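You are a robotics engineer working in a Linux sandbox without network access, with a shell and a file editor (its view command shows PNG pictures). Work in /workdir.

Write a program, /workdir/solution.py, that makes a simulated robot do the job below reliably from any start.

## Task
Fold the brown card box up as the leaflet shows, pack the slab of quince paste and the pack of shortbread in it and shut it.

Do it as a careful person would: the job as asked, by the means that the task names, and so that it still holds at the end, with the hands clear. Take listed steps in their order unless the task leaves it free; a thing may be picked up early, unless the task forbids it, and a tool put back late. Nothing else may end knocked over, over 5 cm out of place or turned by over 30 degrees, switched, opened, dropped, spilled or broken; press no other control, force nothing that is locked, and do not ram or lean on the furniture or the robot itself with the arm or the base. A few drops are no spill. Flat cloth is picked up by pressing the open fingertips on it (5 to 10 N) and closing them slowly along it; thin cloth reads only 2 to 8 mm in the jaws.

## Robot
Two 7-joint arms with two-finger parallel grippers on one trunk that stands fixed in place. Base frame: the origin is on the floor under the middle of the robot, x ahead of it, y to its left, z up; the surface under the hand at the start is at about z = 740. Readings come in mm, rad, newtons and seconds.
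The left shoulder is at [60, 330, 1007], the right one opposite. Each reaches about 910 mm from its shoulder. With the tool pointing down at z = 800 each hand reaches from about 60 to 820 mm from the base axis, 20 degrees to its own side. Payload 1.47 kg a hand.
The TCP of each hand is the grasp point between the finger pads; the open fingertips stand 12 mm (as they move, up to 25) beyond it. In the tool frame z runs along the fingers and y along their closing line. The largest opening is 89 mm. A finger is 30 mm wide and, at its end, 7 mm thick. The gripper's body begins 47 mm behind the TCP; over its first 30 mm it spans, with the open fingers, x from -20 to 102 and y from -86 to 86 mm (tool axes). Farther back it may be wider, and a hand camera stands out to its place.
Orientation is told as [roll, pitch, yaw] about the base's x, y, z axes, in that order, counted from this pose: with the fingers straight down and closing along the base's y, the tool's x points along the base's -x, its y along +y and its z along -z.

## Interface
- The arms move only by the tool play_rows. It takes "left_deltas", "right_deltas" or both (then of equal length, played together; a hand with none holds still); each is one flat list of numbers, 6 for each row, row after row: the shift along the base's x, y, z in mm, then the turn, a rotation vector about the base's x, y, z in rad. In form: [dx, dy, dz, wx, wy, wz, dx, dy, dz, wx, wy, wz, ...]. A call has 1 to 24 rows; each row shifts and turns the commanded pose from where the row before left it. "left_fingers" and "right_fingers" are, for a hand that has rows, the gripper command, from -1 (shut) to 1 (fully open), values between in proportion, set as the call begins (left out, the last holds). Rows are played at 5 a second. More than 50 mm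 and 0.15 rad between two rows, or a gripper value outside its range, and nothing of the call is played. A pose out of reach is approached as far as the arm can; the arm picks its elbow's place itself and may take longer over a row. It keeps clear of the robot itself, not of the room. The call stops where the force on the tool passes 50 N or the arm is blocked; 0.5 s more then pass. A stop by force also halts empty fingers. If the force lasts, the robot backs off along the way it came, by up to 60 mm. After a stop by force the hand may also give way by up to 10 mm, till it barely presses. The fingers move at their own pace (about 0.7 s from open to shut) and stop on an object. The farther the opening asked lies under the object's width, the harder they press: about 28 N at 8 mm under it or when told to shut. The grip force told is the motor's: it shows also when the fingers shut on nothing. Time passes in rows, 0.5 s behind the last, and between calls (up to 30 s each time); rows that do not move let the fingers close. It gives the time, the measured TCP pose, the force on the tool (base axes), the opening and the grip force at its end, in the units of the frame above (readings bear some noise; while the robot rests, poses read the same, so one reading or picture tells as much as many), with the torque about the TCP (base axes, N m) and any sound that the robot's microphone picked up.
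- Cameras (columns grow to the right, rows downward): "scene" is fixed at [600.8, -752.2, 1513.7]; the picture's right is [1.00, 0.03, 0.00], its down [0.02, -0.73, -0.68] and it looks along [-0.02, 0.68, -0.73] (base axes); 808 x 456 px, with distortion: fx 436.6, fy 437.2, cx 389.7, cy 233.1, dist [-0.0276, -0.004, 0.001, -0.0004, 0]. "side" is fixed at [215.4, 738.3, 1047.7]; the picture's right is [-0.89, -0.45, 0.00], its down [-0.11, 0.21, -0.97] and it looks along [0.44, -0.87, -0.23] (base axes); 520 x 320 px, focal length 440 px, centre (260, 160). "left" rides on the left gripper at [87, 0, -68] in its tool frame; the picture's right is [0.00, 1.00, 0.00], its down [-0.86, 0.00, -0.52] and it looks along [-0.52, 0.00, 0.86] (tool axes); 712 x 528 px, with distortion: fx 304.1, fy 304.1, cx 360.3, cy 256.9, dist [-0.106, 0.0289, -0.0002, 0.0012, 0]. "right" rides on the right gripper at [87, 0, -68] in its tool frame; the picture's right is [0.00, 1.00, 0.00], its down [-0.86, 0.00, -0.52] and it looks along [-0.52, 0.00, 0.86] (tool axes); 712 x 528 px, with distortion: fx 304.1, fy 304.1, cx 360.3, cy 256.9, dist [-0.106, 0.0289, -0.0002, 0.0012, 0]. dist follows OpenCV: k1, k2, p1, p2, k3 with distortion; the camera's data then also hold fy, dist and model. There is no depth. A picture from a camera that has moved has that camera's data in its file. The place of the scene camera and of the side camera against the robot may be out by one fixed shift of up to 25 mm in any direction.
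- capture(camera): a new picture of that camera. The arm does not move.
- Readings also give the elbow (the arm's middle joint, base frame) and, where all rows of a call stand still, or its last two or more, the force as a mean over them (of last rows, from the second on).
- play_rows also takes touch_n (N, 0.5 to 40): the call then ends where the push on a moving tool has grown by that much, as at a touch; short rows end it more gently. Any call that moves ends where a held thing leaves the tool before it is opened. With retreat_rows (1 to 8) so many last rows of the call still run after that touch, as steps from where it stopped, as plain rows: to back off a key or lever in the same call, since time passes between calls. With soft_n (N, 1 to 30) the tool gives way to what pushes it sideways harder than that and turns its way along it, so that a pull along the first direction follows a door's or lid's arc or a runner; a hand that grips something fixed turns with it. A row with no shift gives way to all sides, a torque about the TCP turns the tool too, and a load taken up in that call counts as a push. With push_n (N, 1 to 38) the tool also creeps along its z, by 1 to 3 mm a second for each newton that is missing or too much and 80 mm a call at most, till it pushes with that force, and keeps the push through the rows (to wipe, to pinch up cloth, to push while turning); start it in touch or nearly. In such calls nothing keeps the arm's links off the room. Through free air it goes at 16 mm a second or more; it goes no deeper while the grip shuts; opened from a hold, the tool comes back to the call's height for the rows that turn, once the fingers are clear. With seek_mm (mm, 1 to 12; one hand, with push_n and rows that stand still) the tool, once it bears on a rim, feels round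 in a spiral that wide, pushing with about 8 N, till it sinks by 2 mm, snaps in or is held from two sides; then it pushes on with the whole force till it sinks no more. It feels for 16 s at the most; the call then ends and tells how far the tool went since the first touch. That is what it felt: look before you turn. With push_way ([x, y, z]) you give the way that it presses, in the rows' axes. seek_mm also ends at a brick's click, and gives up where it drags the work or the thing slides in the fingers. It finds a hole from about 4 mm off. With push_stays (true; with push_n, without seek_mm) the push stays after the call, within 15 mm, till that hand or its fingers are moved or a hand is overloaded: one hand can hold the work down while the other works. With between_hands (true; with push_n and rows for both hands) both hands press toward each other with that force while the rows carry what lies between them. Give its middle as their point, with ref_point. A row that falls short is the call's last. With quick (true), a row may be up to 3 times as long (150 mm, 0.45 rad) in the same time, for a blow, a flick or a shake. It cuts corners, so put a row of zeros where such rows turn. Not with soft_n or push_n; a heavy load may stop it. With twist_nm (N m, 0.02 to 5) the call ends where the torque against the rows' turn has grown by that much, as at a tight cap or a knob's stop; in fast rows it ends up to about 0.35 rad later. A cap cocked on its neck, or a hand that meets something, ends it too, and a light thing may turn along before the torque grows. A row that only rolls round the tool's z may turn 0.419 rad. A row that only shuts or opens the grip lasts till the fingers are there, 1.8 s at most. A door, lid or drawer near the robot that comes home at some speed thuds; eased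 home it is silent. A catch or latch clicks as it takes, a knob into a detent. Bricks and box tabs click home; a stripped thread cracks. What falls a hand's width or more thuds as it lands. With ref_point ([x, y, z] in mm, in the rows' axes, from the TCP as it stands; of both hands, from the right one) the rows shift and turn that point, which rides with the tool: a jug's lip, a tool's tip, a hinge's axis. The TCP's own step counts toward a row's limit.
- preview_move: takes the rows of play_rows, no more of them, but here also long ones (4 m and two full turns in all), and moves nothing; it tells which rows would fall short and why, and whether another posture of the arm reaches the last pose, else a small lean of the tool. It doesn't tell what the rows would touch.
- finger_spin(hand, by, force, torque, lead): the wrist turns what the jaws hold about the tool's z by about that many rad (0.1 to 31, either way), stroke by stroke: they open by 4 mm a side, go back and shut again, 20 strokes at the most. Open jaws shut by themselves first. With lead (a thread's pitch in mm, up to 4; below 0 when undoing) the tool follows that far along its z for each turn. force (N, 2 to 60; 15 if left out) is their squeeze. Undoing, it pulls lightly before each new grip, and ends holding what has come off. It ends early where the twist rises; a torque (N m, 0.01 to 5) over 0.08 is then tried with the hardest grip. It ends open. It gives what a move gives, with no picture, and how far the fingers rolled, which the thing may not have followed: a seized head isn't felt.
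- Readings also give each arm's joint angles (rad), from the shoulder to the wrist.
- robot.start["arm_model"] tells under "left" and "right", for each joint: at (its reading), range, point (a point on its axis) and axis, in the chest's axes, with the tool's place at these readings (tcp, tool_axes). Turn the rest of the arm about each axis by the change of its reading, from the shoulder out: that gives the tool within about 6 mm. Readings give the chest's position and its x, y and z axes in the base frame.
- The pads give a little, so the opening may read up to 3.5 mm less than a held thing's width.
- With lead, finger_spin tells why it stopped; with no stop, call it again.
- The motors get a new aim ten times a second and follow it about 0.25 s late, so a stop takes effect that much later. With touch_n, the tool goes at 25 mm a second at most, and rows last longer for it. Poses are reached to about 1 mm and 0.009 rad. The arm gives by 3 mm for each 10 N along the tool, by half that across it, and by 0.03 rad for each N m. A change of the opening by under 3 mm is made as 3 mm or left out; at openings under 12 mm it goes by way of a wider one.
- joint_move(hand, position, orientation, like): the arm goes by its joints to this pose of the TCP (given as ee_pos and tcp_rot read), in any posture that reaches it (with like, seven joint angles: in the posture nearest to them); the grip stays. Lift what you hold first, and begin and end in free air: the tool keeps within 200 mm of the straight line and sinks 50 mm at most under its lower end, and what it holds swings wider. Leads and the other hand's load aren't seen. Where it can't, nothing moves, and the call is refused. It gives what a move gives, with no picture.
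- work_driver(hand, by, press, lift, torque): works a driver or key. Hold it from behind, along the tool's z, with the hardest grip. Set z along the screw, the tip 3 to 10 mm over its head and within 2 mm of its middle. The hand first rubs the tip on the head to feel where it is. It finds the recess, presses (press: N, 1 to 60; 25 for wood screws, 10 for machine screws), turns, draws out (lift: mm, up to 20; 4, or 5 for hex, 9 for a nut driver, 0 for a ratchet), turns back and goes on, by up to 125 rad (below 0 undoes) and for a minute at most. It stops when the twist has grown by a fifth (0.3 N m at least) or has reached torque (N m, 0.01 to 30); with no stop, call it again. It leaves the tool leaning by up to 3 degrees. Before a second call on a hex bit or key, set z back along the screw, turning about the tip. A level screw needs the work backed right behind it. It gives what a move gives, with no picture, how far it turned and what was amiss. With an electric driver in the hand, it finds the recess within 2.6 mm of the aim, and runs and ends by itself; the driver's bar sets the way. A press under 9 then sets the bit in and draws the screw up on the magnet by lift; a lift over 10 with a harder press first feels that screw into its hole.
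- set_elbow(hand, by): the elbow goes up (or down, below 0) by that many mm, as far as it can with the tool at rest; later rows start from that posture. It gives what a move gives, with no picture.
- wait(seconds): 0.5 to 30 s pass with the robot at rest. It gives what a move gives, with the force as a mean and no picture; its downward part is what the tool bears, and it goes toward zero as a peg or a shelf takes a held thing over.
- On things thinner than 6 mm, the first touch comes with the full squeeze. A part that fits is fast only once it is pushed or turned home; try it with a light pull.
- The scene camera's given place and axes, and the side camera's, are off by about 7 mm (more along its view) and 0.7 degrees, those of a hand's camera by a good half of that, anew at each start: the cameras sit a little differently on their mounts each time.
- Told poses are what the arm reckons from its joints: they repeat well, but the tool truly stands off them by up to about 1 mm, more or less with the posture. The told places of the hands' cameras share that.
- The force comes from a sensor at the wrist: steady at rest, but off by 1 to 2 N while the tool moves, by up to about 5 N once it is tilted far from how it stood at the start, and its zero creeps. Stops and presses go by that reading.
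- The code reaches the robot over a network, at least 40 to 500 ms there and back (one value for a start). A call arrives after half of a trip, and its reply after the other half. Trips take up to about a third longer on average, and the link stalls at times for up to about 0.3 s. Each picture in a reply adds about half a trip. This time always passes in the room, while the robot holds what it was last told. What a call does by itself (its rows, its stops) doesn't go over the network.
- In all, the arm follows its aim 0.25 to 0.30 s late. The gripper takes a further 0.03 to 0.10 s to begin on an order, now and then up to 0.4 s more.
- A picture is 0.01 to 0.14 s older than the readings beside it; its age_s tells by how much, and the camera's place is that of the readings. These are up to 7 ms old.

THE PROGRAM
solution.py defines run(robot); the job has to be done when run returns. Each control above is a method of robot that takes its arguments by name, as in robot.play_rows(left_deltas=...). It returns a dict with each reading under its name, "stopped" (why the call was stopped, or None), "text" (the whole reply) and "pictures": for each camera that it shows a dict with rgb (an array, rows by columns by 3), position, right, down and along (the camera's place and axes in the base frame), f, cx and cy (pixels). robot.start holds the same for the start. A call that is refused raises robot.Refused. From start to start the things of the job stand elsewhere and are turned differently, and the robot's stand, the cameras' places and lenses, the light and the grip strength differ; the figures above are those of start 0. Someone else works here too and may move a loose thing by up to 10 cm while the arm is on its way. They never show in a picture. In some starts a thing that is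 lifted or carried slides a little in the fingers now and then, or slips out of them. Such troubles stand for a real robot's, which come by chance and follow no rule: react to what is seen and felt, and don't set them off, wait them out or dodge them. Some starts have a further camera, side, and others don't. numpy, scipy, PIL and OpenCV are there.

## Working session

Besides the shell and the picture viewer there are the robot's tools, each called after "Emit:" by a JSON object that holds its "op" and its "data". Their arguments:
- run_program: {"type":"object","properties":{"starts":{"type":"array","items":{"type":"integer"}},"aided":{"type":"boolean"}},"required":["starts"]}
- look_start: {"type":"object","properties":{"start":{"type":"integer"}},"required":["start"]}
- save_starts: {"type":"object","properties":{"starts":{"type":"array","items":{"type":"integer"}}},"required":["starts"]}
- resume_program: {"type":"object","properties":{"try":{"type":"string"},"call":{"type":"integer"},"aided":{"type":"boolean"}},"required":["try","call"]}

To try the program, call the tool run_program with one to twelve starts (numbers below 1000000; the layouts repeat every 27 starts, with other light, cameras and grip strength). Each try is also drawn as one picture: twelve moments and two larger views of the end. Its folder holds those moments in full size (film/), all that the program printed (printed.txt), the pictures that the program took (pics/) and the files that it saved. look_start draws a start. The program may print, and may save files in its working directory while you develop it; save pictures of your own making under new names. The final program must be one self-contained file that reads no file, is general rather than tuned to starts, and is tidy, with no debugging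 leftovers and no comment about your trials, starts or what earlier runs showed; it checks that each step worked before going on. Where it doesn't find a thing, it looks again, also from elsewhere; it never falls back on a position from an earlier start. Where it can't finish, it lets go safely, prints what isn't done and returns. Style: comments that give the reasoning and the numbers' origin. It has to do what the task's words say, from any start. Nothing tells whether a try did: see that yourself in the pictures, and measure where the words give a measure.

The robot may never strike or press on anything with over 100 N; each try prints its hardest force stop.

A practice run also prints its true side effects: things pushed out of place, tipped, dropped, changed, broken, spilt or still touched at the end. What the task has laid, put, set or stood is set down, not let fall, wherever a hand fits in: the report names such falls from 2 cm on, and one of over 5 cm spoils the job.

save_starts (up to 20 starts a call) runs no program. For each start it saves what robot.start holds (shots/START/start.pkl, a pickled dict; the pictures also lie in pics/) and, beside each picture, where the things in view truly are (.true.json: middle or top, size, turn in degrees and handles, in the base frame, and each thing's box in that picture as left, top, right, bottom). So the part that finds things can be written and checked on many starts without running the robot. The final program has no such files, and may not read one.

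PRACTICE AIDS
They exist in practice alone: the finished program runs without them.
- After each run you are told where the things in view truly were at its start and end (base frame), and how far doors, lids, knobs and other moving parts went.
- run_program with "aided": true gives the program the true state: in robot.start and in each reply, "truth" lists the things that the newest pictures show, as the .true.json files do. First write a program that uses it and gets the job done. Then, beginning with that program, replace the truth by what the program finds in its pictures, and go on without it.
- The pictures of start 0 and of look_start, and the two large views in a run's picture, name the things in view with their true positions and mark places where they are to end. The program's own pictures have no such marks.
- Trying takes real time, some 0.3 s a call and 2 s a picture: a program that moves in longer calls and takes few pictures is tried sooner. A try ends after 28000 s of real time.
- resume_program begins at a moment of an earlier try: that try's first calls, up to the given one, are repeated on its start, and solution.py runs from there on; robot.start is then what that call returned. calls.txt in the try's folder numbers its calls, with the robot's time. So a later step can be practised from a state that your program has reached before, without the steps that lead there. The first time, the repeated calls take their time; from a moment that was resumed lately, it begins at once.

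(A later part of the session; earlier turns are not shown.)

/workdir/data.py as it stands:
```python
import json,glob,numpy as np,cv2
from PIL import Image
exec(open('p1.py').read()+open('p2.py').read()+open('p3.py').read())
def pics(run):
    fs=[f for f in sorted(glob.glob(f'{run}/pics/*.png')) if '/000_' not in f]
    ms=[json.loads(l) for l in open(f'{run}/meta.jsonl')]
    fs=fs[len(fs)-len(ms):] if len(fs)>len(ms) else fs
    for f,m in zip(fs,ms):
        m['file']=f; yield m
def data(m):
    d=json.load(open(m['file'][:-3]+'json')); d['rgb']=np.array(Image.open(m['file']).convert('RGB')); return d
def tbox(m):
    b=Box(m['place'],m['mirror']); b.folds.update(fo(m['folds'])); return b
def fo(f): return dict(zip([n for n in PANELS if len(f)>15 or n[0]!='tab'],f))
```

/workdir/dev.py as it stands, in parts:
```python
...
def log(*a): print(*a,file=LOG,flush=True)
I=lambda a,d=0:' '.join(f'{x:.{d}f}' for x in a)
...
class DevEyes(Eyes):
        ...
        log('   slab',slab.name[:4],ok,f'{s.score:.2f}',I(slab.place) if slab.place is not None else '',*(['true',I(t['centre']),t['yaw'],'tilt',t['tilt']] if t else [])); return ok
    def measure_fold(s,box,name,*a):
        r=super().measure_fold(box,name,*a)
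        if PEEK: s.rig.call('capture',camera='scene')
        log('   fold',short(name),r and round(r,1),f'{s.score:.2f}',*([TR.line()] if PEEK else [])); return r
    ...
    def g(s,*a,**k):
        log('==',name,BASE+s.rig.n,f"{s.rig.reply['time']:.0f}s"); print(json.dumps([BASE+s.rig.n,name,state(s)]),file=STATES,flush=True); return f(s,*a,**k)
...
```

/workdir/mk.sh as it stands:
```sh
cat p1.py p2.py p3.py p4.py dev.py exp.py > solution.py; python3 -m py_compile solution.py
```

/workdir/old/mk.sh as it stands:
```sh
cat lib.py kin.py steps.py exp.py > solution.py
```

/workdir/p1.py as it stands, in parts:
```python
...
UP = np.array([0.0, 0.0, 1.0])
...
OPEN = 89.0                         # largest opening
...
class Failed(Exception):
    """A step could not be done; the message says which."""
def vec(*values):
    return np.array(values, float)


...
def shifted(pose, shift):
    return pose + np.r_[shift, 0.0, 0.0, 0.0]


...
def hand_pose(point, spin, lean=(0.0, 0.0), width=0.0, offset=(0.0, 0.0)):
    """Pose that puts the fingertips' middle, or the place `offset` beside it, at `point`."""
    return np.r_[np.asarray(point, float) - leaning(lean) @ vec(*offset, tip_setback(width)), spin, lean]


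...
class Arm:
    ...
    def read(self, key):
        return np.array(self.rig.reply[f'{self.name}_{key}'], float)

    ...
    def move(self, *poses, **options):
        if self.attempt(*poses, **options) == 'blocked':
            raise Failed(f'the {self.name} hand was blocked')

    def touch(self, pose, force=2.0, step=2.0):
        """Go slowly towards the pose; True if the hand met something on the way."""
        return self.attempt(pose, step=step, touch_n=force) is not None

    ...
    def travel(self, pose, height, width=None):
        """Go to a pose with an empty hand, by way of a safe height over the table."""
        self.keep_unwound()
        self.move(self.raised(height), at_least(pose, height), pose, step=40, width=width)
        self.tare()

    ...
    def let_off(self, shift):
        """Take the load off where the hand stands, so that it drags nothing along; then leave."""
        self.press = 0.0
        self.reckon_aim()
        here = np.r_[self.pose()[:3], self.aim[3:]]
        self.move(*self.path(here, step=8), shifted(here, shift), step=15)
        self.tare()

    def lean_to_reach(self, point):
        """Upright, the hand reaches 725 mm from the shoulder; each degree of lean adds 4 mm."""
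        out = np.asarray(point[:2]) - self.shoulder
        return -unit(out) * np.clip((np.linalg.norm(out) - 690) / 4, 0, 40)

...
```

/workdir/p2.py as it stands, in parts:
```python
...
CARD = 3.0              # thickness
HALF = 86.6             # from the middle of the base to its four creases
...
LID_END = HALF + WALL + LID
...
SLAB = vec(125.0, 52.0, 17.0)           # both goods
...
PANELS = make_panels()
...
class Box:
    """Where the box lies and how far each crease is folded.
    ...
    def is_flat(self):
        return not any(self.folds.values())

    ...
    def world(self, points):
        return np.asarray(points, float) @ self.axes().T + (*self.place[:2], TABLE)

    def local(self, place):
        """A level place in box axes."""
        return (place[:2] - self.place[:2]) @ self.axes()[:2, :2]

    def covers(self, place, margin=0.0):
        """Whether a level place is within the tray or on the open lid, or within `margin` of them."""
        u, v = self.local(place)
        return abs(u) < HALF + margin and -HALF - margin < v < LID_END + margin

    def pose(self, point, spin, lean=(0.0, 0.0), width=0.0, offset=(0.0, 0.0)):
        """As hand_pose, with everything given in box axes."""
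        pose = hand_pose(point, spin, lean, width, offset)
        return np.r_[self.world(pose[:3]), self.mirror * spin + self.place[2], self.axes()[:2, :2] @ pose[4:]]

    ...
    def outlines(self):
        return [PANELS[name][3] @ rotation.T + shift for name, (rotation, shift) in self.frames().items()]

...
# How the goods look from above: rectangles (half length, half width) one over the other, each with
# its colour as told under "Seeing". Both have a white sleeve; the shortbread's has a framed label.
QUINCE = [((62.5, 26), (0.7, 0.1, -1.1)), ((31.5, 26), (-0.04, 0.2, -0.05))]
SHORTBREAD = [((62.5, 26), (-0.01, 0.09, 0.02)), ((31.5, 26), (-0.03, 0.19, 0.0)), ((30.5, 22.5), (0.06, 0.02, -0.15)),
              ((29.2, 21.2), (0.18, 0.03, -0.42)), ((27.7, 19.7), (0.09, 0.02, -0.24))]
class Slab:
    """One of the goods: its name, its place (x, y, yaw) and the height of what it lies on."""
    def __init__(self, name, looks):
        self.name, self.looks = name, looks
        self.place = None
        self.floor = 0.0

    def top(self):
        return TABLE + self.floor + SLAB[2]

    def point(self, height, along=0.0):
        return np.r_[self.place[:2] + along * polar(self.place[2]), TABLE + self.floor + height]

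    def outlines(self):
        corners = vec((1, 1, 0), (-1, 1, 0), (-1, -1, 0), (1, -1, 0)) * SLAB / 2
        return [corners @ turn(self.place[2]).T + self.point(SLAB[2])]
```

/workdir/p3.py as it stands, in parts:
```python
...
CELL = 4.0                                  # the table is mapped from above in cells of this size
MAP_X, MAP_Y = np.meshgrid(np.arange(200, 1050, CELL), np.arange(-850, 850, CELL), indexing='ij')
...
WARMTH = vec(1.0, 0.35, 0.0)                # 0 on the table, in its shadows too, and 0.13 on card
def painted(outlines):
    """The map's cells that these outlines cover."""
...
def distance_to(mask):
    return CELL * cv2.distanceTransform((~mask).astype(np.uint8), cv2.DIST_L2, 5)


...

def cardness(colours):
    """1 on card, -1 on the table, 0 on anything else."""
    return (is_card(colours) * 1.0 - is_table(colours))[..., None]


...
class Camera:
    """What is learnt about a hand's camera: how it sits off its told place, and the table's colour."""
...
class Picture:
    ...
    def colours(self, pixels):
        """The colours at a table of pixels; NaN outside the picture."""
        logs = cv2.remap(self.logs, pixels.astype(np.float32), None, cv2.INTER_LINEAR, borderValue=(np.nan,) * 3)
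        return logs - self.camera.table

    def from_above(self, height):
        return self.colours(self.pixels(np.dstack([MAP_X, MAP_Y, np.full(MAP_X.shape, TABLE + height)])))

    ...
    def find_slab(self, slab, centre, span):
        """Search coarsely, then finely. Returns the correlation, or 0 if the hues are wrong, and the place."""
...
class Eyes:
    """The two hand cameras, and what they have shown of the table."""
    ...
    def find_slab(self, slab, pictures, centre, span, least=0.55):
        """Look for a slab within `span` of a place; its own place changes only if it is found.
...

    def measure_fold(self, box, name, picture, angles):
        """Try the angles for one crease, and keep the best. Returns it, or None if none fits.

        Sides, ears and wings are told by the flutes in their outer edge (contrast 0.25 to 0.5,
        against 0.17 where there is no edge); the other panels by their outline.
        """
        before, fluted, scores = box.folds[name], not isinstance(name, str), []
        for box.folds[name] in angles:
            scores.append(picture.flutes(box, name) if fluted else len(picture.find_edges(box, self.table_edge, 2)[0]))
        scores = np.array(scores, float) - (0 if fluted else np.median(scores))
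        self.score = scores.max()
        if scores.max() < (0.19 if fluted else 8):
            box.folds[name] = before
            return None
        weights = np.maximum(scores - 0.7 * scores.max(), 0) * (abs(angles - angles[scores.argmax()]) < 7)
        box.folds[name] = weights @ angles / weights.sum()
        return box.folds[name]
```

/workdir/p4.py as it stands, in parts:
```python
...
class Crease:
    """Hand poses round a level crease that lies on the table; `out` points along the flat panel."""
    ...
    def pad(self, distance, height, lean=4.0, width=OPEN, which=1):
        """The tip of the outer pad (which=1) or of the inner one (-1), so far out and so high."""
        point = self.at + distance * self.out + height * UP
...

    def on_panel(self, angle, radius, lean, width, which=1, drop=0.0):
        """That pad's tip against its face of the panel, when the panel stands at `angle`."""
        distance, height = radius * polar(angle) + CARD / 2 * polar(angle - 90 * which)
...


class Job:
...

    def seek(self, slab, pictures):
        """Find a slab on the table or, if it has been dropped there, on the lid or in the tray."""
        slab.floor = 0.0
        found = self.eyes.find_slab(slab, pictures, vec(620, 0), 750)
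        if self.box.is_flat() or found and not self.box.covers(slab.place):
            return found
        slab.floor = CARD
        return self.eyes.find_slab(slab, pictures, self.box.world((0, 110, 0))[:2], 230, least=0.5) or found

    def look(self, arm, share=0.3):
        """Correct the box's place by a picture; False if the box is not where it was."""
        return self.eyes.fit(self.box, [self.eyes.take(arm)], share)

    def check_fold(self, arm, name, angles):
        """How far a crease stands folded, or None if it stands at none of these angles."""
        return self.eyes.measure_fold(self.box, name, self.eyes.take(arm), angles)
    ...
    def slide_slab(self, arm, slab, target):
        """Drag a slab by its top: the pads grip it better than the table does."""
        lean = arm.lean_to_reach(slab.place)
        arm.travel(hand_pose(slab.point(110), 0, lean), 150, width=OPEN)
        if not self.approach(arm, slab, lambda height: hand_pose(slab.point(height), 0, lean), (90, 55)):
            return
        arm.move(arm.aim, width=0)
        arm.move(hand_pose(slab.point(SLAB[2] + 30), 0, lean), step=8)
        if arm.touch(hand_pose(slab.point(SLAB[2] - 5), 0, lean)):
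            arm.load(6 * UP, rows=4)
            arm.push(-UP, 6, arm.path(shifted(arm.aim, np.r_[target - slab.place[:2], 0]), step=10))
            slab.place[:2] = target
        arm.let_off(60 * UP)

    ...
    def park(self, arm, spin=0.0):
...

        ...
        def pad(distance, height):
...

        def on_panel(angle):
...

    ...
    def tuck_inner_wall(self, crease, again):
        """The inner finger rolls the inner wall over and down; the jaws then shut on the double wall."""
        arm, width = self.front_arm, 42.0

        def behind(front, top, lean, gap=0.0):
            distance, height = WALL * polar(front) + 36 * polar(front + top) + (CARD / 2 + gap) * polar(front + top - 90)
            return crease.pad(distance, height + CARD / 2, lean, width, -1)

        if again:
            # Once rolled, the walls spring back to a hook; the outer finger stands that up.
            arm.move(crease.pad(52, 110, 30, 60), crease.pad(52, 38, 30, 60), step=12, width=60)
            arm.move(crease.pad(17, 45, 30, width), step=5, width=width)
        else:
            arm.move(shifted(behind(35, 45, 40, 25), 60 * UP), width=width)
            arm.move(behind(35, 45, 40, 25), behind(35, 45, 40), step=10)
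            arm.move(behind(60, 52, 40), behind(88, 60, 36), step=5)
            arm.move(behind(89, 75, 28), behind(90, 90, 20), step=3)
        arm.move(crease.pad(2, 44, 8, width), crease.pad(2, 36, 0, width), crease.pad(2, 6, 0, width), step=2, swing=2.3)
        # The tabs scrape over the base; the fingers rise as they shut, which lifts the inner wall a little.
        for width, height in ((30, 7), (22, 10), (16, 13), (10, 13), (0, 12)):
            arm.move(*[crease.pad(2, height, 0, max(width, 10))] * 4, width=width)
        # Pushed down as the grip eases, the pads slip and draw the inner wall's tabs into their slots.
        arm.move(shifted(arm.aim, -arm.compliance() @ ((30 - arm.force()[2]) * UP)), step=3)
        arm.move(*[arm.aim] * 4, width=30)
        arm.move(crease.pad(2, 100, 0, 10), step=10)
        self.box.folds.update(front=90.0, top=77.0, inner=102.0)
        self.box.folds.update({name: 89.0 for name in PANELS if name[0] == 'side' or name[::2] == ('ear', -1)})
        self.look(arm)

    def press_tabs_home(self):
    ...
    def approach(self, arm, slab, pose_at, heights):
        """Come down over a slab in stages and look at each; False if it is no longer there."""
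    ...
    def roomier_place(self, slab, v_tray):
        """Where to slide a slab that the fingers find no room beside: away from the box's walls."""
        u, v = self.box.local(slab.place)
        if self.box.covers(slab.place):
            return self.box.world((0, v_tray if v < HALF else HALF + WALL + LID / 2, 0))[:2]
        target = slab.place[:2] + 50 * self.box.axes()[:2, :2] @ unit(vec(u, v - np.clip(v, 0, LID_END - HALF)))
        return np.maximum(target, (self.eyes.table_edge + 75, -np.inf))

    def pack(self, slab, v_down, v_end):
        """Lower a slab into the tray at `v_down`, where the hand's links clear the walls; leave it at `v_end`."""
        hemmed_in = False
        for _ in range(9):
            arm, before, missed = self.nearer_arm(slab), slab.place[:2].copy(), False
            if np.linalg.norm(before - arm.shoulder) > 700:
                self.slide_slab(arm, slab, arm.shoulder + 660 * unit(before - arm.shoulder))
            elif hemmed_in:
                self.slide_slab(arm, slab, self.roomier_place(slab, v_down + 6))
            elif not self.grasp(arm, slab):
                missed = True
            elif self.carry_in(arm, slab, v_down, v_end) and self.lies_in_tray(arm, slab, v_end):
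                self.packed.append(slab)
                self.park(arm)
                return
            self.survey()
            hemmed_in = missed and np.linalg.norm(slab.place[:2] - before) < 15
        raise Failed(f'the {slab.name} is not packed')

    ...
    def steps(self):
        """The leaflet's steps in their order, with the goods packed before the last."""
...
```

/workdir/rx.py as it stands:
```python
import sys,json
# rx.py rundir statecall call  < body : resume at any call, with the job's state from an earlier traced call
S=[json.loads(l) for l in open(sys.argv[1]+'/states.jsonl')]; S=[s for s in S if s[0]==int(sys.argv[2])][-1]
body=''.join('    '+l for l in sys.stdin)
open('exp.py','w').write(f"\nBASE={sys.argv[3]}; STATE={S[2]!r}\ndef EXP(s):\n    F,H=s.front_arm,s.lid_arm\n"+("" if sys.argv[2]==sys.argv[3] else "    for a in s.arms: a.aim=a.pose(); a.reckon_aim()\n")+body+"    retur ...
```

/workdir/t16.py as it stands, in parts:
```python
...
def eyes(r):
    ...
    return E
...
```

View /workdir/v.png

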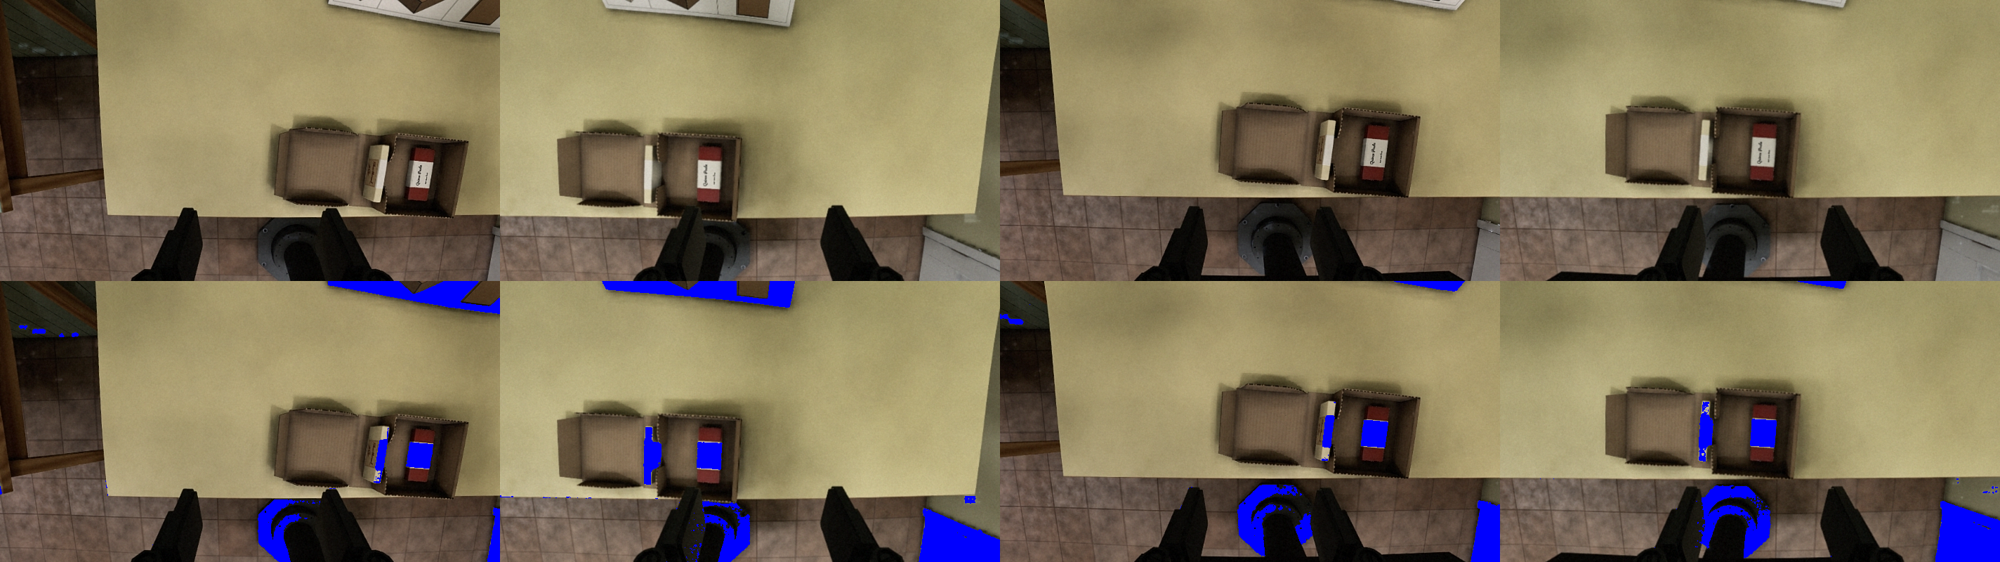

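```bash
cd /workdir; python3 - <<'P'
s=open('p2.py').read()
s=s.replace('''# its colour as told under "Seeing". Both have a white sleeve; the shortbread's has a framed label.
''','''# its colour as told under "Seeing". The first two are the pack and its white sleeve, which is all
# that the underside shows; the shortbread has a framed label on top.
''')
s=s.replace('''        self.name, self.looks = name, looks
        self.place = None
        self.floor = 0.0
''','''        self.name, self.faces = name, (looks, looks[:2])
        self.looks = looks          # of the face that is up
        self.place = None
        self.floor = 0.0
        self.tilted = False         # on its edge or leaning, after a fall
''')
open('p2.py','w').write(s)
s=open('p3.py').read()
s=s.replace('''def cardness(colours):''','''def is_white(colours):
    return (colours[..., 1] > 0.1) & (colours @ WARMTH < 0.09) & (colours[..., 2] > -1.2)


def cardness(colours):''')
s=s.replace('''    def measure_fold(self, box, name, picture, angles):''','''    def find_tilted(self, slab, pictures, region):
        """Look in a region of the map for a white sleeve that stands higher than a lying slab's would."""
        white = [np.all([is_white(picture.from_above(height)) for picture in pictures[-2:]], 0) for height in (35, 45, 55)]
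        cells = np.any(white, 0) & region
        slab.tilted = cells.sum() * CELL ** 2 > 300
        if slab.tilted:
            slab.place[:2], slab.floor = (np.median(MAP_X[cells]), np.median(MAP_Y[cells])), SLAB[1] - SLAB[2] + CARD
        return slab.tilted

    def measure_fold(self, box, name, picture, angles):''')
open('p3.py','w').write(s)
s=open('p4.py').read()
a=s.index("    def seek(self"); b=s.index("    def look(self")
s=s[:a]+'''    def seek(self, slab, pictures):
        """Find a slab on the table or, if it has been dropped there, any way up on or by the box."""
        slab.floor, slab.looks, slab.tilted = 0.0, slab.faces[0], False
        found = self.eyes.find_slab(slab, pictures, vec(620, 0), 750)
        if self.box.is_flat() or found and not self.box.covers(slab.place):
            return found
        slab.floor = CARD
        for slab.looks in slab.faces:
            if self.eyes.find_slab(slab, pictures, self.box.world((0, 110, 0))[:2], 300, least=0.5) or found:
                return True
        others = [outline for other in self.goods if other is not slab for outline in other.outlines()]
        region = (distance_to(painted(self.box.outlines())) < 45) & (distance_to(painted(others)) > 12)
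        return self.eyes.find_tilted(slab, pictures, region & (MAP_X > self.eyes.table_edge))

'''+s[b:]
s=s.replace('''        """Drag a slab by its top: the pads grip it better than the table does."""
        lean = arm.lean_to_reach(slab.place)
        arm.travel(hand_pose(slab.point(110), 0, lean), 150, width=OPEN)
        if not self.approach(arm, slab, lambda height: hand_pose(slab.point(height), 0, lean), (90, 55)):
            return
        arm.move(arm.aim, width=0)
        arm.move(hand_pose(slab.point(SLAB[2] + 30), 0, lean), step=8)
        if arm.touch(hand_pose(slab.point(SLAB[2] - 5), 0, lean)):
''','''        """Drag a slab by its top: the pads grip it better than the table does. A tilted one falls flat."""
        def at(height):
            return hand_pose(slab.point(height), 0, lean)

        lean = arm.lean_to_reach(slab.place)
        arm.travel(at(110), 150, width=OPEN)
        if not slab.tilted and not self.approach(arm, slab, at, (90, 55)):
            return
        arm.move(arm.aim, width=0)
        arm.move(at(SLAB[2] + 30), step=8)
        if arm.touch(at(SLAB[2] - 5 - slab.floor)):
''')
s=s.replace('''        u, v = self.box.local(slab.place)
        if self.box.covers(slab.place):
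''','''        u, v = self.box.local(slab.place)
        if slab.tilted:
            wall = min((-HALF, HALF, LID_END + 10), key=lambda wall: abs(v - wall))
            return self.box.world((u, v + 40 * np.sign(v - wall), 0))[:2]
        if self.box.covers(slab.place):
''')
s=s.replace("            elif hemmed_in:\n","            elif hemmed_in or slab.tilted:\n")
open('p4.py','w').write(s)
s=open('dev.py').read()
s=s.replace("    def measure_fold(s,box,name,*a):","""    def find_tilted(s,slab,*a):
        ok=super().find_tilted(slab,*a); log('   tilted',ok,I(slab.place)); return ok
    def measure_fold(s,box,name,*a):""")
open('dev.py','w').write(s)
P
cat > t20.py <<'P'
import sys
exec(open('data.py').read()); exec(open('p4.py').read())
run='runs/063_start70'
S=[json.loads(l) for l in open(run+'/states.jsonl')]; st=S[0][2]
M=[m for m in pics(run) if m['tag'].startswith('survey')]
j=Job.__new__(Job); j.eyes=Eyes(None); j.eyes.table_edge=st['edge']; j.goods=[Slab('q',QUINCE),Slab('s',SHORTBREAD)]; j.goods[0].place=vec(*st['goods'][0][0])
for a,b in zip(M[::2],M[1::2]):
    P=[]
    for m in (a,b):
        cam=Camera(); k=0 if m['cam']=='left' else 1; cam.mount,cam.table=vec(*st['cams'][k][0]),vec(*st['cams'][k][1]); P.append(Picture(data(m),cam))
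    j.box=Box(m['est'],m['mirror']); j.box.folds.update(fo(m['estfolds'])); g=j.goods[1]; g.place=vec(0,0,0)
    ok=j.seek(g,P); t=m['T'].get('pack of shortbread',{})
    print(m['n'],ok,g.place.round(),g.floor,len(g.looks),g.tilted,round(j.eyes.score,2),t.get('centre'),t.get('tilt'))
P
python3 t20.py
```

```text
12 True [539. 106.  10.] 3.0 5 False 0.81 [541.0, 105.0, 751.0] 0
24 True [520.  34.   2.] 3.0 5 False 0.82 [523.0, 34.0, 751.0] 0
36 True [514. -78.  -2.] 3.0 5 False 0.79 [516.0, -78.0, 751.0] 0
47 True [514. -79.  -2.] 3.0 5 False 0.79 [516.0, -78.0, 751.0] 0
61 True [512. -73. 174.] 3.0 5 False 0.76 [514.0, -72.0, 751.0] 0
73 True [545. 130. 173.] 3.0 5 False 0.77 [545.0, 131.0, 751.0] 0
80 True [544. 131. 173.] 3.0 5 False 0.81 [545.0, 131.0, 751.0] 0
87 True [543. 131. 173.] 3.0 5 False 0.84 [545.0, 131.0, 751.0] 0
99 True [512. -26.   0.] 38.0 2 True 0.5 [518.0, -22.0, 769.0] 90
106 True [516. -26.   0.] 38.0 2 True 0.5 [518.0, -22.0, 769.0] 90
109 True [257. 131.  90.] 3.0 2 False 0.51 [518.0, -22.0, 769.0] 90
112 True [512. -26.   0.] 38.0 2 True 0.5 [518.0, -22.0, 769.0] 90
```

```bash
cd /workdir; sed -i 's/self.box.world((0, 110, 0))\[:2\], 300, least=0.5) or found/self.box.world((0, 110, 0))[:2], 300, least=0.62) or found/' p4.py
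cat > exp.py <<'P'

DROPS={'slab':[(0,-97,0),(0,-74,0)],'pack':[(0,95,0),(0,330,0),(0,72,0)]}
_carry=Job.carry_in
def carry(j,arm,slab,vd,ve):
    D=DROPS[slab.name[:4]]
    if not D: return _carry(j,arm,slab,vd,ve)
    u,v,sp=D.pop(0); p=j.box.pose((u,v,CARD+74),sp,width=SLAB[1]); log('>> DROP at',u,v,sp)
    arm.move(np.r_[arm.aim[:2],p[2],arm.aim[3:]],p,step=20); arm.move(arm.aim,width=70); return False
Job.carry_in=carry
_pack=Job.pack
def pack(j,*a):
    for it in range(2):
        try: return _pack(j,*a)
        except Failed as e:
            log('pack failed',e)
            if 'nowhere' in str(e) or it: raise
Job.pack=pack
_tuck=Job.tuck_inner_wall
def tuck(j,crease,again):
    if again: return _tuck(j,crease,again)
    arm=j.front_arm; mv=arm.move
    class Stop(Exception): pass
    def move(*a,**k):
        if k.get('width')==16: raise Stop
        return mv(*a,**k)
    arm.move=move
    try: _tuck(j,crease,again)
    except Stop: log('>> TUCK CUT')
    del arm.move
    arm.move(*[arm.aim]*4,width=30); arm.move(crease.pad(2, 100, 0, 10), step=10)
    j.box.folds.update(front=90.0, top=77.0, inner=102.0)
    j.box.folds.update({name: 89.0 for name in PANELS if name[0] == 'side' or name[::2] == ('ear', -1)})
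    j.look(arm)
Job.tuck_inner_wall=tuck
P
sh mk.sh
```

```text
(no output)
```

Emit:
{"op": "run_program", "data": {"starts": [77], "aided": true}}

```text
start 77: the program ran to its end; ended at 511 s after 203 calls; force stops 1, the hardest at 56 N; side effects: none; picture: runs/070_start77/film.png
truly, at the start (base frame, mm): brown card box middle [508.0, 46.0, 741.0], turned -165.0 degrees; slab of quince paste middle [621.0, -382.0, 748.0], turned 33.0 degrees; brown card box inside top [508.0, 44.0, 743.0], turned -165.0 degrees; pack of shortbread middle [504.0, 468.0, 748.0], turned -66.0 degrees; brown card box inner wall middle [462.0, 215.0, 741.0], turned to -0.0 degrees (shut 90.0, open 0.0); brown card box wall top middle [470.0, 186.0, 741.0], turned to -0.0 degrees (shut 90.0, open 0.0); brown card box front wall middle [478.0, 156.0, 741.0], turned to -0.0 degrees (shut 90.0, open 0.0); brown card box left front ear middle [588.0, 185.0, 741.0], turned to -0.0 degrees (shut 90.0, open 0.0); brown card box right front ear middle [368.0, 125.0, 741.0], turned to -0.0 degrees (shut 90.0, open 0.0); brown card box left side middle [618.0, 76.0, 741.0], turned to -0.0 degrees (shut 90.0, open 0.0); brown card box right side middle [398.0, 16.0, 741.0], turned to 0.0 degrees (shut 90.0, open 0.0); brown card box right back ear middle [428.0, -93.0, 741.0], turned to 0.0 degrees (shut 90.0, open 0.0); brown card box right lid wing middle [468.0, -200.0, 741.0], turned to 0.0 degrees (shut 90.0, open 0.0); brown card box back wall middle [538.0, -64.0, 741.0], turned to -0.0 degrees (shut 90.0, open 0.0); brown card box lid middle [567.0, -169.0, 741.0], turned to 0.0 degrees (shut 90.0, open 0.0); brown card box left back ear middle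 [648.0, -33.0, 741.0], turned to 0.0 degrees (shut 90.0, open 0.0)
truly, at the end (base frame, mm): brown card box middle [461.0, 114.0, 741.0], turned -178.0 degrees; slab of quince paste middle [621.0, -382.0, 748.0], turned 33.0 degrees; brown card box inside top [461.0, 112.0, 743.0], turned -178.0 degrees; pack of shortbread middle [504.0, 468.0, 748.0], turned -66.0 degrees; brown card box inner wall middle [457.0, 223.0, 814.0], turned to 2.4 degrees (shut 90.0, open 0.0); brown card box wall top middle [457.0, 235.0, 787.0], turned to 62.3 degrees (shut 90.0, open 0.0); brown card box left front ear middle [520.0, 199.0, 773.0], turned to 88.6 degrees (shut 90.0, open 0.0); brown card box right front ear middle [397.0, 198.0, 773.0], turned to 85.1 degrees (shut 90.0, open 0.0); brown card box left back ear middle [525.0, 31.0, 773.0], turned to 87.8 degrees (shut 90.0, open 0.0); brown card box right back ear middle [402.0, 28.0, 773.0], turned to 89.0 degrees (shut 90.0, open 0.0); brown card box front wall middle [458.0, 218.0, 762.0], turned to 49.3 degrees (shut 90.0, open 0.0); brown card box right side middle [370.0, 111.0, 769.0], turned to 82.3 degrees (shut 90.0, open 0.0); brown card box left side middle [551.0, 116.0, 769.0], turned to 80.8 degrees (shut 90.0, open 0.0); brown card box back wall middle [464.0, 0.0, 741.0], turned to 0.0 degrees (shut 90.0, open 0.0); brown card box lid middle [467.0, -109.0, 741.0], turned to -0.0 degrees (shut 90.0, open 0.0); brown card box right lid wing middle [364.0, -116.0, 742.0], turned to 0.2 degrees (shut 90.0, open 0.0)
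truly, parts that move: brown card box inner wall turns from 90 (shut) to 0 (open) degrees: -0 at the start, -15.6 to 78.9 on the way, 2.4 at the end; brown card box wall top turns from 90 (shut) to 0 (open) degrees: -0 at the start, -0 to 96.7 on the way, 62.3 at the end; brown card box front wall turns from 90 (shut) to 0 (open) degrees: -0 at the start, -0 to 91.6 on the way, 49.3 at the end; brown card box left front ear turns from 90 (shut) to 0 (open) degrees: -0 at the start, -2 to 148.5 on the way, 88.6 at the end; brown card box right front ear turns from 90 (shut) to 0 (open) degrees: -0 at the start, -6.2 to 143.5 on the way, 85.1 at the end; brown card box left side turns from 90 (shut) to 0 (open) degrees: -0 at the start, -0 to 135.4 on the way, 80.8 at the end; brown card box right side turns from 90 (shut) to 0 (open) degrees: 0 at the start, 0 to 137.7 on the way, 82.3 at the end; brown card box right back ear turns from 90 (shut) to 0 (open) degrees: 0 at the start, -6.2 to 149.5 on the way, 89 at the end
FAILED the left hand was blocked
```

```bash
cd /workdir; r=$(ls -d runs/* | tail -1); sh w.sh $r; awk '/TUCK CUT/{p=1} /== raise_back/{p=0} p' $r/log.txt | cut -c1-200 | sed 's/S[nf].\(8[0-9]\|90\) \?//g; s/E[nf]B.\(8[0-9]\|9[012]\) \?//g' | head -50; awk '/== pack/{p=1} p' $r/log.txt | grep -E "^==|>>|   slab|tilted|FAIL|DONE|failed|TOUCH|STOP" | cut -c1-120
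```

```text
070_start77 maxerr [3.  3.4 0.7] edge 354.0 calib37 nofit37/157 Sf:82.2:0.31 Sn:82.2:0.40 EnF:86.0:0.43 EfF:86.3:0.44 EfB:91.6:0.40 EnB:88.7:0.43 TO:40.9:27.00 tuck_177 nofit16/135 tuck_194 **197 tuck_inner_wall:1153 F(4 -70 55) f(-4 -3 12) w44 Hf(-1 1 2) STOP stopped in row 19 (left hand): the force on the tool passed  ** **FAILED the left hand was blocked**
>> TUCK CUT
186 fold_front:1188 F(-2 -77 4) f(1 2 0) w30 Hf(-0 1 27)  | 461 112 1 t0 FR=89 TO=87 IN=74 EnF=90 EfF=90 
187 fold_front:1188 F(-1 -84 100) f(0 0 -0) w30 Hf(-1 -0 27)  | 460 115 2 t0 FR=50 TO=56 IN=41 EnF=85 EfF=86 
   fit False 16 135 moved 0.0 0.0 0.0 err 3.0 -3.4 -0.1 
== press_tabs_home 188 480s
189 press_tabs_home:1167 F(-0 -81 70) f(0 0 0) w0 Hf(-1 -0 27)  | 460 115 2 t0 FR=44 TO=64 IN=47 EnF=85 EfF=86 
190 press_tabs_home:1169 F(-1 -81 67) f(-0 -0 -0) w0 Hf(-1 -0 26) TOUCH | 460 115 2 t0 FR=43 TO=65 IN=48 EnF=85 EfF=86 
191 press_tabs_home:1172 F(-0 -81 65) f(0 1 10) w0 Hf(-1 -0 26)  | 460 115 2 t0 FR=41 TO=66 IN=50 EnF=86 EfF=87 
192 press_tabs_home:1172 F(-3 -83 58) f(1 -0 20) w0 Hf(-1 -1 26)  | 460 115 2 t0 FR=36 TO=71 IN=54 EnF=91 EfF=93 
193 press_tabs_home:1173 F(-4 -83 103) f(-0 -0 -1) w0 Hf(-1 0 27) LEFT | 460 115 2 t0 FR=42 TO=56 IN=41 EnF=85 EfF=89 
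194 press_tabs_home:1173 F(-4 -83 118) f(-0 -1 -1) w0 Hf(-1 0 27)  
== tuck_inner_wall 194 489s
195 tuck_inner_wall:1146 F(0 -111 49) f(-0 -0 0) w60 Hf(-1 -0 26)  | 460 115 2 t0 FR=39 TO=56 IN=42 EnF=85 EfF=89 
196 tuck_inner_wall:1147 F(2 -93 61) f(-11 -14 21) w48 Hf(-0 -0 26)  | 460 115 2 t0 FR=54 TO=93 IN=-16 EnF=85 EfF=89 
197 tuck_inner_wall:1153 F(4 -70 55) f(-4 -3 12) w44 Hf(-1 1 2) STOP stopped in row 19 (left hand): the force on the tool passed  | 461 113 2 t0 FR=73 TO=97 IN=-10 EnF=92 EfF=95 EfB
FAILED the left hand was blocked
198 F(4 -71 57) f(-2 -2 5) w43 Hf(-2 1 3)  | 461 113 2 t0 FR=73 TO=89 IN=-3 EnF=89 EfF=92 
199 F(4 -72 58) f(2 1 -4) w54 Hf(-2 1 4)  | 461 113 2 t0 FR=67 TO=72 EnF=85 EfF=89 
200 F(4 -70 259) f(2 2 -5) w54 Hf(-1 0 3)  | 462 113 2 t0 FR=50 TO=62 EnF=85 EfF=89 
201 Ff(2 2 -5) H(-2 23 9) f(-1 0 0) w0  | 462 114 2 t0 FR=50 TO=62 EnF=85 EfF=89 
202 Ff(2 2 -5) H(-2 23 9) f(1 -1 1) w10  | 461 114 2 t0 FR=49 TO=62 EnF=85 EfF=89 
203 Ff(2 2 -5) H(-2 23 260) f(-0 -1 -1) w10  
```

```bash
cd /workdir; python3 - <<'P'
s=open('p4.py').read()
a=s.index("            # Once rolled, the walls spring back to a hook"); b=s.index("        else:\n            arm.move(shifted(behind(35")
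s=s[:a]+'''            # Once rolled, the walls spring back to a hook that leans out at about 42 degrees; the fork stands it up.
            arm.move(crease.on_panel(40, 120, 42, width), width=width)
            arm.move(*[crease.on_panel(angle, radius, min(42, 95 - angle), width)
                       for angle, radius in ((35, 70), (33, 45), (50, 45), (70, 45), (85, 45))], step=4)
'''+s[b:]
open('p4.py','w').write(s)
P
cp exp.py inj.py; python3 rx.py runs/070_start77 194 194 <<'E'
s.tuck_inner_wall(Crease(s.box, (0, -HALF), (0, -1), 0), True)
if not s.press_tabs_home(): raise Failed('no click')
s.park(s.front_arm, -90); s.lid_arm.let_off(110 * UP)
for x in s.steps()[5:]: x[1]()
E
cat inj.py >> exp.py; sh mk.sh
```

```text
(no output)
```

Emit:
{"op": "resume_program", "data": {"try": "runs/070_start77", "call": 194, "aided": true}}

```text
start 77: the program ran to its end; ended at 545 s after 26 calls; force stops 0; side effects: none; picture: runs/071_start77/film.png
truly, at the start (base frame, mm): brown card box middle [508.0, 46.0, 741.0], turned -165.0 degrees; slab of quince paste middle [621.0, -382.0, 748.0], turned 33.0 degrees; brown card box inside top [508.0, 44.0, 743.0], turned -165.0 degrees; pack of shortbread middle [504.0, 468.0, 748.0], turned -66.0 degrees; brown card box inner wall middle [462.0, 215.0, 741.0], turned to -0.0 degrees (shut 90.0, open 0.0); brown card box wall top middle [470.0, 186.0, 741.0], turned to -0.0 degrees (shut 90.0, open 0.0); brown card box front wall middle [478.0, 156.0, 741.0], turned to -0.0 degrees (shut 90.0, open 0.0); brown card box left front ear middle [588.0, 185.0, 741.0], turned to -0.0 degrees (shut 90.0, open 0.0); brown card box right front ear middle [368.0, 125.0, 741.0], turned to -0.0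 degrees (shut 90.0, open 0.0); brown card box left side middle [618.0, 76.0, 741.0], turned to -0.0 degrees (shut 90.0, open 0.0); brown card box right side middle [398.0, 16.0, 741.0], turned to 0.0 degrees (shut 90.0, open 0.0); brown card box right back ear middle [428.0, -93.0, 741.0], turned to 0.0 degrees (shut 90.0, open 0.0); brown card box right lid wing middle [468.0, -200.0, 741.0], turned to 0.0 degrees (shut 90.0, open 0.0); brown card box back wall middle [538.0, -64.0, 741.0], turned to -0.0 degrees (shut 90.0, open 0.0); brown card box lid middle [567.0, -169.0, 741.0], turned to 0.0 degrees (shut 90.0, open 0.0); brown card box left back ear middle [648.0, -33.0, 741.0], turned to 0.0 degrees (shut 90.0, open 0.0)
truly, at the end (base frame, mm): brown card box middle [459.0, 115.0, 741.0], turned -178.0 degrees; slab of quince paste middle [621.0, -382.0, 748.0], turned 33.0 degrees; brown card box inside top [459.0, 113.0, 743.0], turned -178.0 degrees; pack of shortbread middle [504.0, 468.0, 748.0], turned -66.0 degrees; brown card box inner wall middle [456.0, 220.0, 803.0], turned to 41.0 degrees (shut 90.0, open 0.0); brown card box wall top middle [456.0, 241.0, 783.0], turned to 55.6 degrees (shut 90.0, open 0.0); brown card box left front ear middle [519.0, 200.0, 773.0], turned to 88.6 degrees (shut 90.0, open 0.0); brown card box right front ear middle [396.0, 199.0, 773.0], turned to 85.1 degrees (shut 90.0, open 0.0); brown card box left back ear middle [524.0, 32.0, 773.0], turned to 87.8 degrees (shut 90.0, open 0.0); brown card box right back ear middle [401.0, 29.0, 773.0], turned to 88.9 degrees (shut 90.0, open 0.0); brown card box front wall middle [456.0, 221.0, 760.0], turned to 43.1 degrees (shut 90.0, open 0.0); brown card box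 right side middle [369.0, 112.0, 769.0], turned to 82.3 degrees (shut 90.0, open 0.0); brown card box left side middle [550.0, 117.0, 769.0], turned to 80.8 degrees (shut 90.0, open 0.0); brown card box back wall middle [463.0, 0.0, 742.0], turned to 0.0 degrees (shut 90.0, open 0.0); brown card box lid middle [466.0, -108.0, 742.0], turned to -0.0 degrees (shut 90.0, open 0.0); brown card box right lid wing middle [363.0, -115.0, 742.0], turned to 0.2 degrees (shut 90.0, open 0.0)
truly, parts that move: brown card box inner wall turns from 90 (shut) to 0 (open) degrees: -0 at the start, -1.3 to 78.9 on the way, 41 at the end; brown card box wall top turns from 90 (shut) to 0 (open) degrees: -0 at the start, -0 to 95.5 on the way, 55.6 at the end; brown card box front wall turns from 90 (shut) to 0 (open) degrees: -0 at the start, -0 to 91.6 on the way, 43.1 at the end; brown card box left front ear turns from 90 (shut) to 0 (open) degrees: -0 at the start, -2 to 148.5 on the way, 88.6 at the end; brown card box right front ear turns from 90 (shut) to 0 (open) degrees: -0 at the start, -6.2 to 143.5 on the way, 85.1 at the end; brown card box left side turns from 90 (shut) to 0 (open) degrees: -0 at the start, -0 to 135.4 on the way, 80.8 at the end; brown card box right side turns from 90 (shut) to 0 (open) degrees: 0 at the start, 0 to 137.7 on the way, 82.3 at the end; brown card box right back ear turns from 90 (shut) to 0 (open) degrees: 0 at the start, -6.2 to 149.5 on the way, 88.9 at the end
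FAILED no click
```

```bash
cd /workdir; r=$(ls -d runs/* | tail -1); sh w.sh $r; awk 'BEGIN{p=1} /== raise_back/{p=0} p' $r/log.txt | cut -c1-200 | sed 's/S[nf].\(8[0-9]\|90\) \?//g; s/E[nf]B.\(8[0-9]\|9[012]\) \?//g' | head -14; awk '/== pack/{p=1} p' $r/log.txt | grep -E "^==|>>|   slab|tilted|FAIL|DONE|failed|TOUCH|STOP" | cut -c1-100
```

```text
071_start77 maxerr [3.  2.6 0.1] tuck_194 nofit42/195 **FAILED no click**
== tuck_inner_wall 194 489s
195 tuck_inner_wall:1146 F(0 -164 91) f(-1 0 -0) w42 Hf(-1 -0 27)  | 460 115 2 t0 FR=42 TO=56 IN=41 EnF=85 EfF=89 
196 tuck_inner_wall:1147 F(1 -100 50) f(-1 -0 0) w42 Hf(-1 -0 26)  | 460 115 2 t0 FR=54 TO=62 IN=45 EnF=85 EfF=89 
197 tuck_inner_wall:1147 F(0 -72 50) f(1 -2 2) w42 Hf(-1 -1 26)  | 460 115 2 t0 FR=88 TO=58 IN=44 EnF=123 Sf=91 EfF=131 
198 tuck_inner_wall:1154 F(3 -74 12) f(-1 -13 18) w51 Hf(-2 0 28)  | 460 115 2 t0 FR=91 TO=50 IN=53 EnF=97 Sf=92 EfF=127 
199 tuck_inner_wall:1157 F(3 -74 12) f(3 -4 11) w51 Hf(-2 0 29)  | 460 115 2 t0 FR=89 TO=52 IN=51 EnF=95 Sf=91 EfF=125 
200 tuck_inner_wall:1157 F(2 -76 13) f(3 -1 5) w48 Hf(-2 0 29)  | 460 115 2 t0 FR=88 TO=54 IN=50 EnF=92 Sf=91 EfF=124 
201 tuck_inner_wall:1157 F(1 -80 16) f(2 -1 4) w42 Hf(-2 1 29)  | 460 115 2 t0 FR=88 TO=55 IN=50 EnF=92 Sf=91 EfF=123 
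202 tuck_inner_wall:1157 F(1 -82 16) f(1 -0 6) w41 Hf(-2 0 29)  | 460 115 2 t0 FR=86 TO=57 IN=49 EnF=89 EfF=120 
203 tuck_inner_wall:1157 F(1 -82 16) f(-1 -1 9) w41 Hf(-2 0 29)  
204 tuck_inner_wall:1159 F(2 -82 16) f(-1 0 28) w42 Hf(-1 -0 28)  | 460 115 2 t0 FR=86 TO=60 IN=46 EnF=90 Sf=91 EfF=121 
205 tuck_inner_wall:1160 F(2 -82 18) f(-0 -3 4) w37 Hf(-2 0 29)  | 460 115 2 t0 FR=88 TO=59 IN=45 EnF=93 EfF=116 
206 tuck_inner_wall:1161 F(-4 -85 45) f(-1 -1 3) w32 Hf(-2 0 29) LEFT | 460 115 2 t0 FR=84 TO=57 IN=41 EnF=88 EfF=90 
207 tuck_inner_wall:1161 F(0 -84 100) f(-0 0 0) w29 Hf(-2 0 29)  | 460 115 2 t0 FR=52 TO=56 IN=41 EnF=85 EfF=88 
```

```bash
cd /workdir; python3 - <<'P'
s=open('p4.py').read()
a=s.index("            # Once rolled, the walls spring back to a hook"); b=s.index("        else:\n            arm.move(shifted(behind(35")
s=s[:a]+'''            # Once rolled, the walls spring back to a hook that leans out at about 42 degrees. The outer
            # finger stands it up; the inner one keeps clear meanwhile, or the hook would catch the ears.
            arm.move(crease.on_panel(40, 120, 42, OPEN), width=OPEN)
            arm.move(crease.on_panel(35, 70, 42, OPEN), crease.on_panel(33, 45, 42, OPEN),
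                     crease.on_panel(78, 47, 42, width), step=5)
            arm.move(*[arm.aim] * 4, width=width)
            arm.move(crease.on_panel(89, 47, 42, width), crease.pad(2, 47, 20, width), step=3, swing=3)
'''+s[b:]
open('p4.py','w').write(s)
P
sh mk.sh
```

```text
(no output)
```

Emit:
{"op": "resume_program", "data": {"try": "runs/070_start77", "call": 194, "aided": true}}

```text
start 77: the program ran to its end; ended at 1403 s after 489 calls; force stops 0; side effects: none; picture: runs/072_start77/film.png
truly, at the start (base frame, mm): brown card box middle [508.0, 46.0, 741.0], turned -165.0 degrees; slab of quince paste middle [621.0, -382.0, 748.0], turned 33.0 degrees; brown card box inside top [508.0, 44.0, 743.0], turned -165.0 degrees; pack of shortbread middle [504.0, 468.0, 748.0], turned -66.0 degrees; brown card box inner wall middle [462.0, 215.0, 741.0], turned to -0.0 degrees (shut 90.0, open 0.0); brown card box wall top middle [470.0, 186.0, 741.0], turned to -0.0 degrees (shut 90.0, open 0.0); brown card box front wall middle [478.0, 156.0, 741.0], turned to -0.0 degrees (shut 90.0, open 0.0); brown card box left front ear middle [588.0, 185.0, 741.0], turned to -0.0 degrees (shut 90.0, open 0.0); brown card box right front ear middle [368.0, 125.0, 741.0], turned to -0.0 degrees (shut 90.0, open 0.0); brown card box left side middle [618.0, 76.0, 741.0], turned to -0.0 degrees (shut 90.0, open 0.0); brown card box right side middle [398.0, 16.0, 741.0], turned to 0.0 degrees (shut 90.0, open 0.0); brown card box right back ear middle [428.0, -93.0, 741.0], turned to 0.0 degrees (shut 90.0, open 0.0); brown card box right lid wing middle [468.0, -200.0, 741.0], turned to 0.0 degrees (shut 90.0, open 0.0); brown card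 box back wall middle [538.0, -64.0, 741.0], turned to -0.0 degrees (shut 90.0, open 0.0); brown card box lid middle [567.0, -169.0, 741.0], turned to 0.0 degrees (shut 90.0, open 0.0); brown card box left back ear middle [648.0, -33.0, 741.0], turned to 0.0 degrees (shut 90.0, open 0.0)
truly, at the end (base frame, mm): brown card box middle [468.0, 47.0, 741.0], turned -176.0 degrees; slab of quince paste middle [468.0, 78.0, 751.0], turned 4.0 degrees; brown card box inside top [469.0, 45.0, 743.0], turned -176.0 degrees; pack of shortbread middle [474.0, 8.0, 751.0], turned 4.0 degrees; brown card box wall top middle [463.0, 130.0, 797.0], turned to 81.5 degrees (shut 90.0, open 0.0); brown card box front wall middle [463.0, 133.0, 769.0], turned to 89.5 degrees (shut 90.0, open 0.0); brown card box inner wall middle [463.0, 126.0, 770.0], turned to 97.6 degrees (shut 90.0, open 0.0); brown card box right front ear middle [406.0, 126.0, 769.0], turned to 89.6 degrees (shut 90.0, open 0.0); brown card box lid flap middle [463.0, 123.0, 770.0], turned to 88.8 degrees (shut 90.0, open 0.0); brown card box lid middle [469.0, 42.0, 795.0], turned to 91.4 degrees (shut 90.0, open 0.0); brown card box right lid wing middle [387.0, 39.0, 773.0], turned to 91.9 degrees (shut 90.0, open 0.0); brown card box right side middle [382.0, 41.0, 769.0], turned to 89.4 degrees (shut 90.0, open 0.0); brown card box left lid wing middle [550.0, 50.0, 773.0], turned to 91.6 degrees (shut 90.0, open 0.0); brown card box left side middle [555.0, 52.0, 769.0], turned to 89.4 degrees (shut 90.0, open 0.0); brown card box back wall middle [474.0, -40.0, 769.0], turned to 90.0 degrees (shut 90.0, open 0.0); brown card box right back ear middle [417.0, -40.0, 769.0], turned to 89.6 degrees (shut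 90.0, open 0.0)
truly, parts that move: brown card box inner wall turns from 90 (shut) to 0 (open) degrees: -0 at the start, -0 to 110 on the way, 97.6 at the end; brown card box wall top turns from 90 (shut) to 0 (open) degrees: -0 at the start, -0 to 81.5 on the way, 81.5 at the end; brown card box front wall turns from 90 (shut) to 0 (open) degrees: -0 at the start, -0 to 91.3 on the way, 89.5 at the end; brown card box left front ear turns from 90 (shut) to 0 (open) degrees: -0 at the start, -0 to 102.7 on the way, 89.6 at the end; brown card box right front ear turns from 90 (shut) to 0 (open) degrees: -0 at the start, -0 to 97.2 on the way, 89.6 at the end; brown card box left side turns from 90 (shut) to 0 (open) degrees: -0 at the start, -0 to 89.4 on the way, 89.4 at the end; brown card box right side turns from 90 (shut) to 0 (open) degrees: 0 at the start, 0 to 89.4 on the way, 89.4 at the end; brown card box right back ear turns from 90 (shut) to 0 (open) degrees: 0 at the start, 0 to 90 on the way, 89.6 at the end
```

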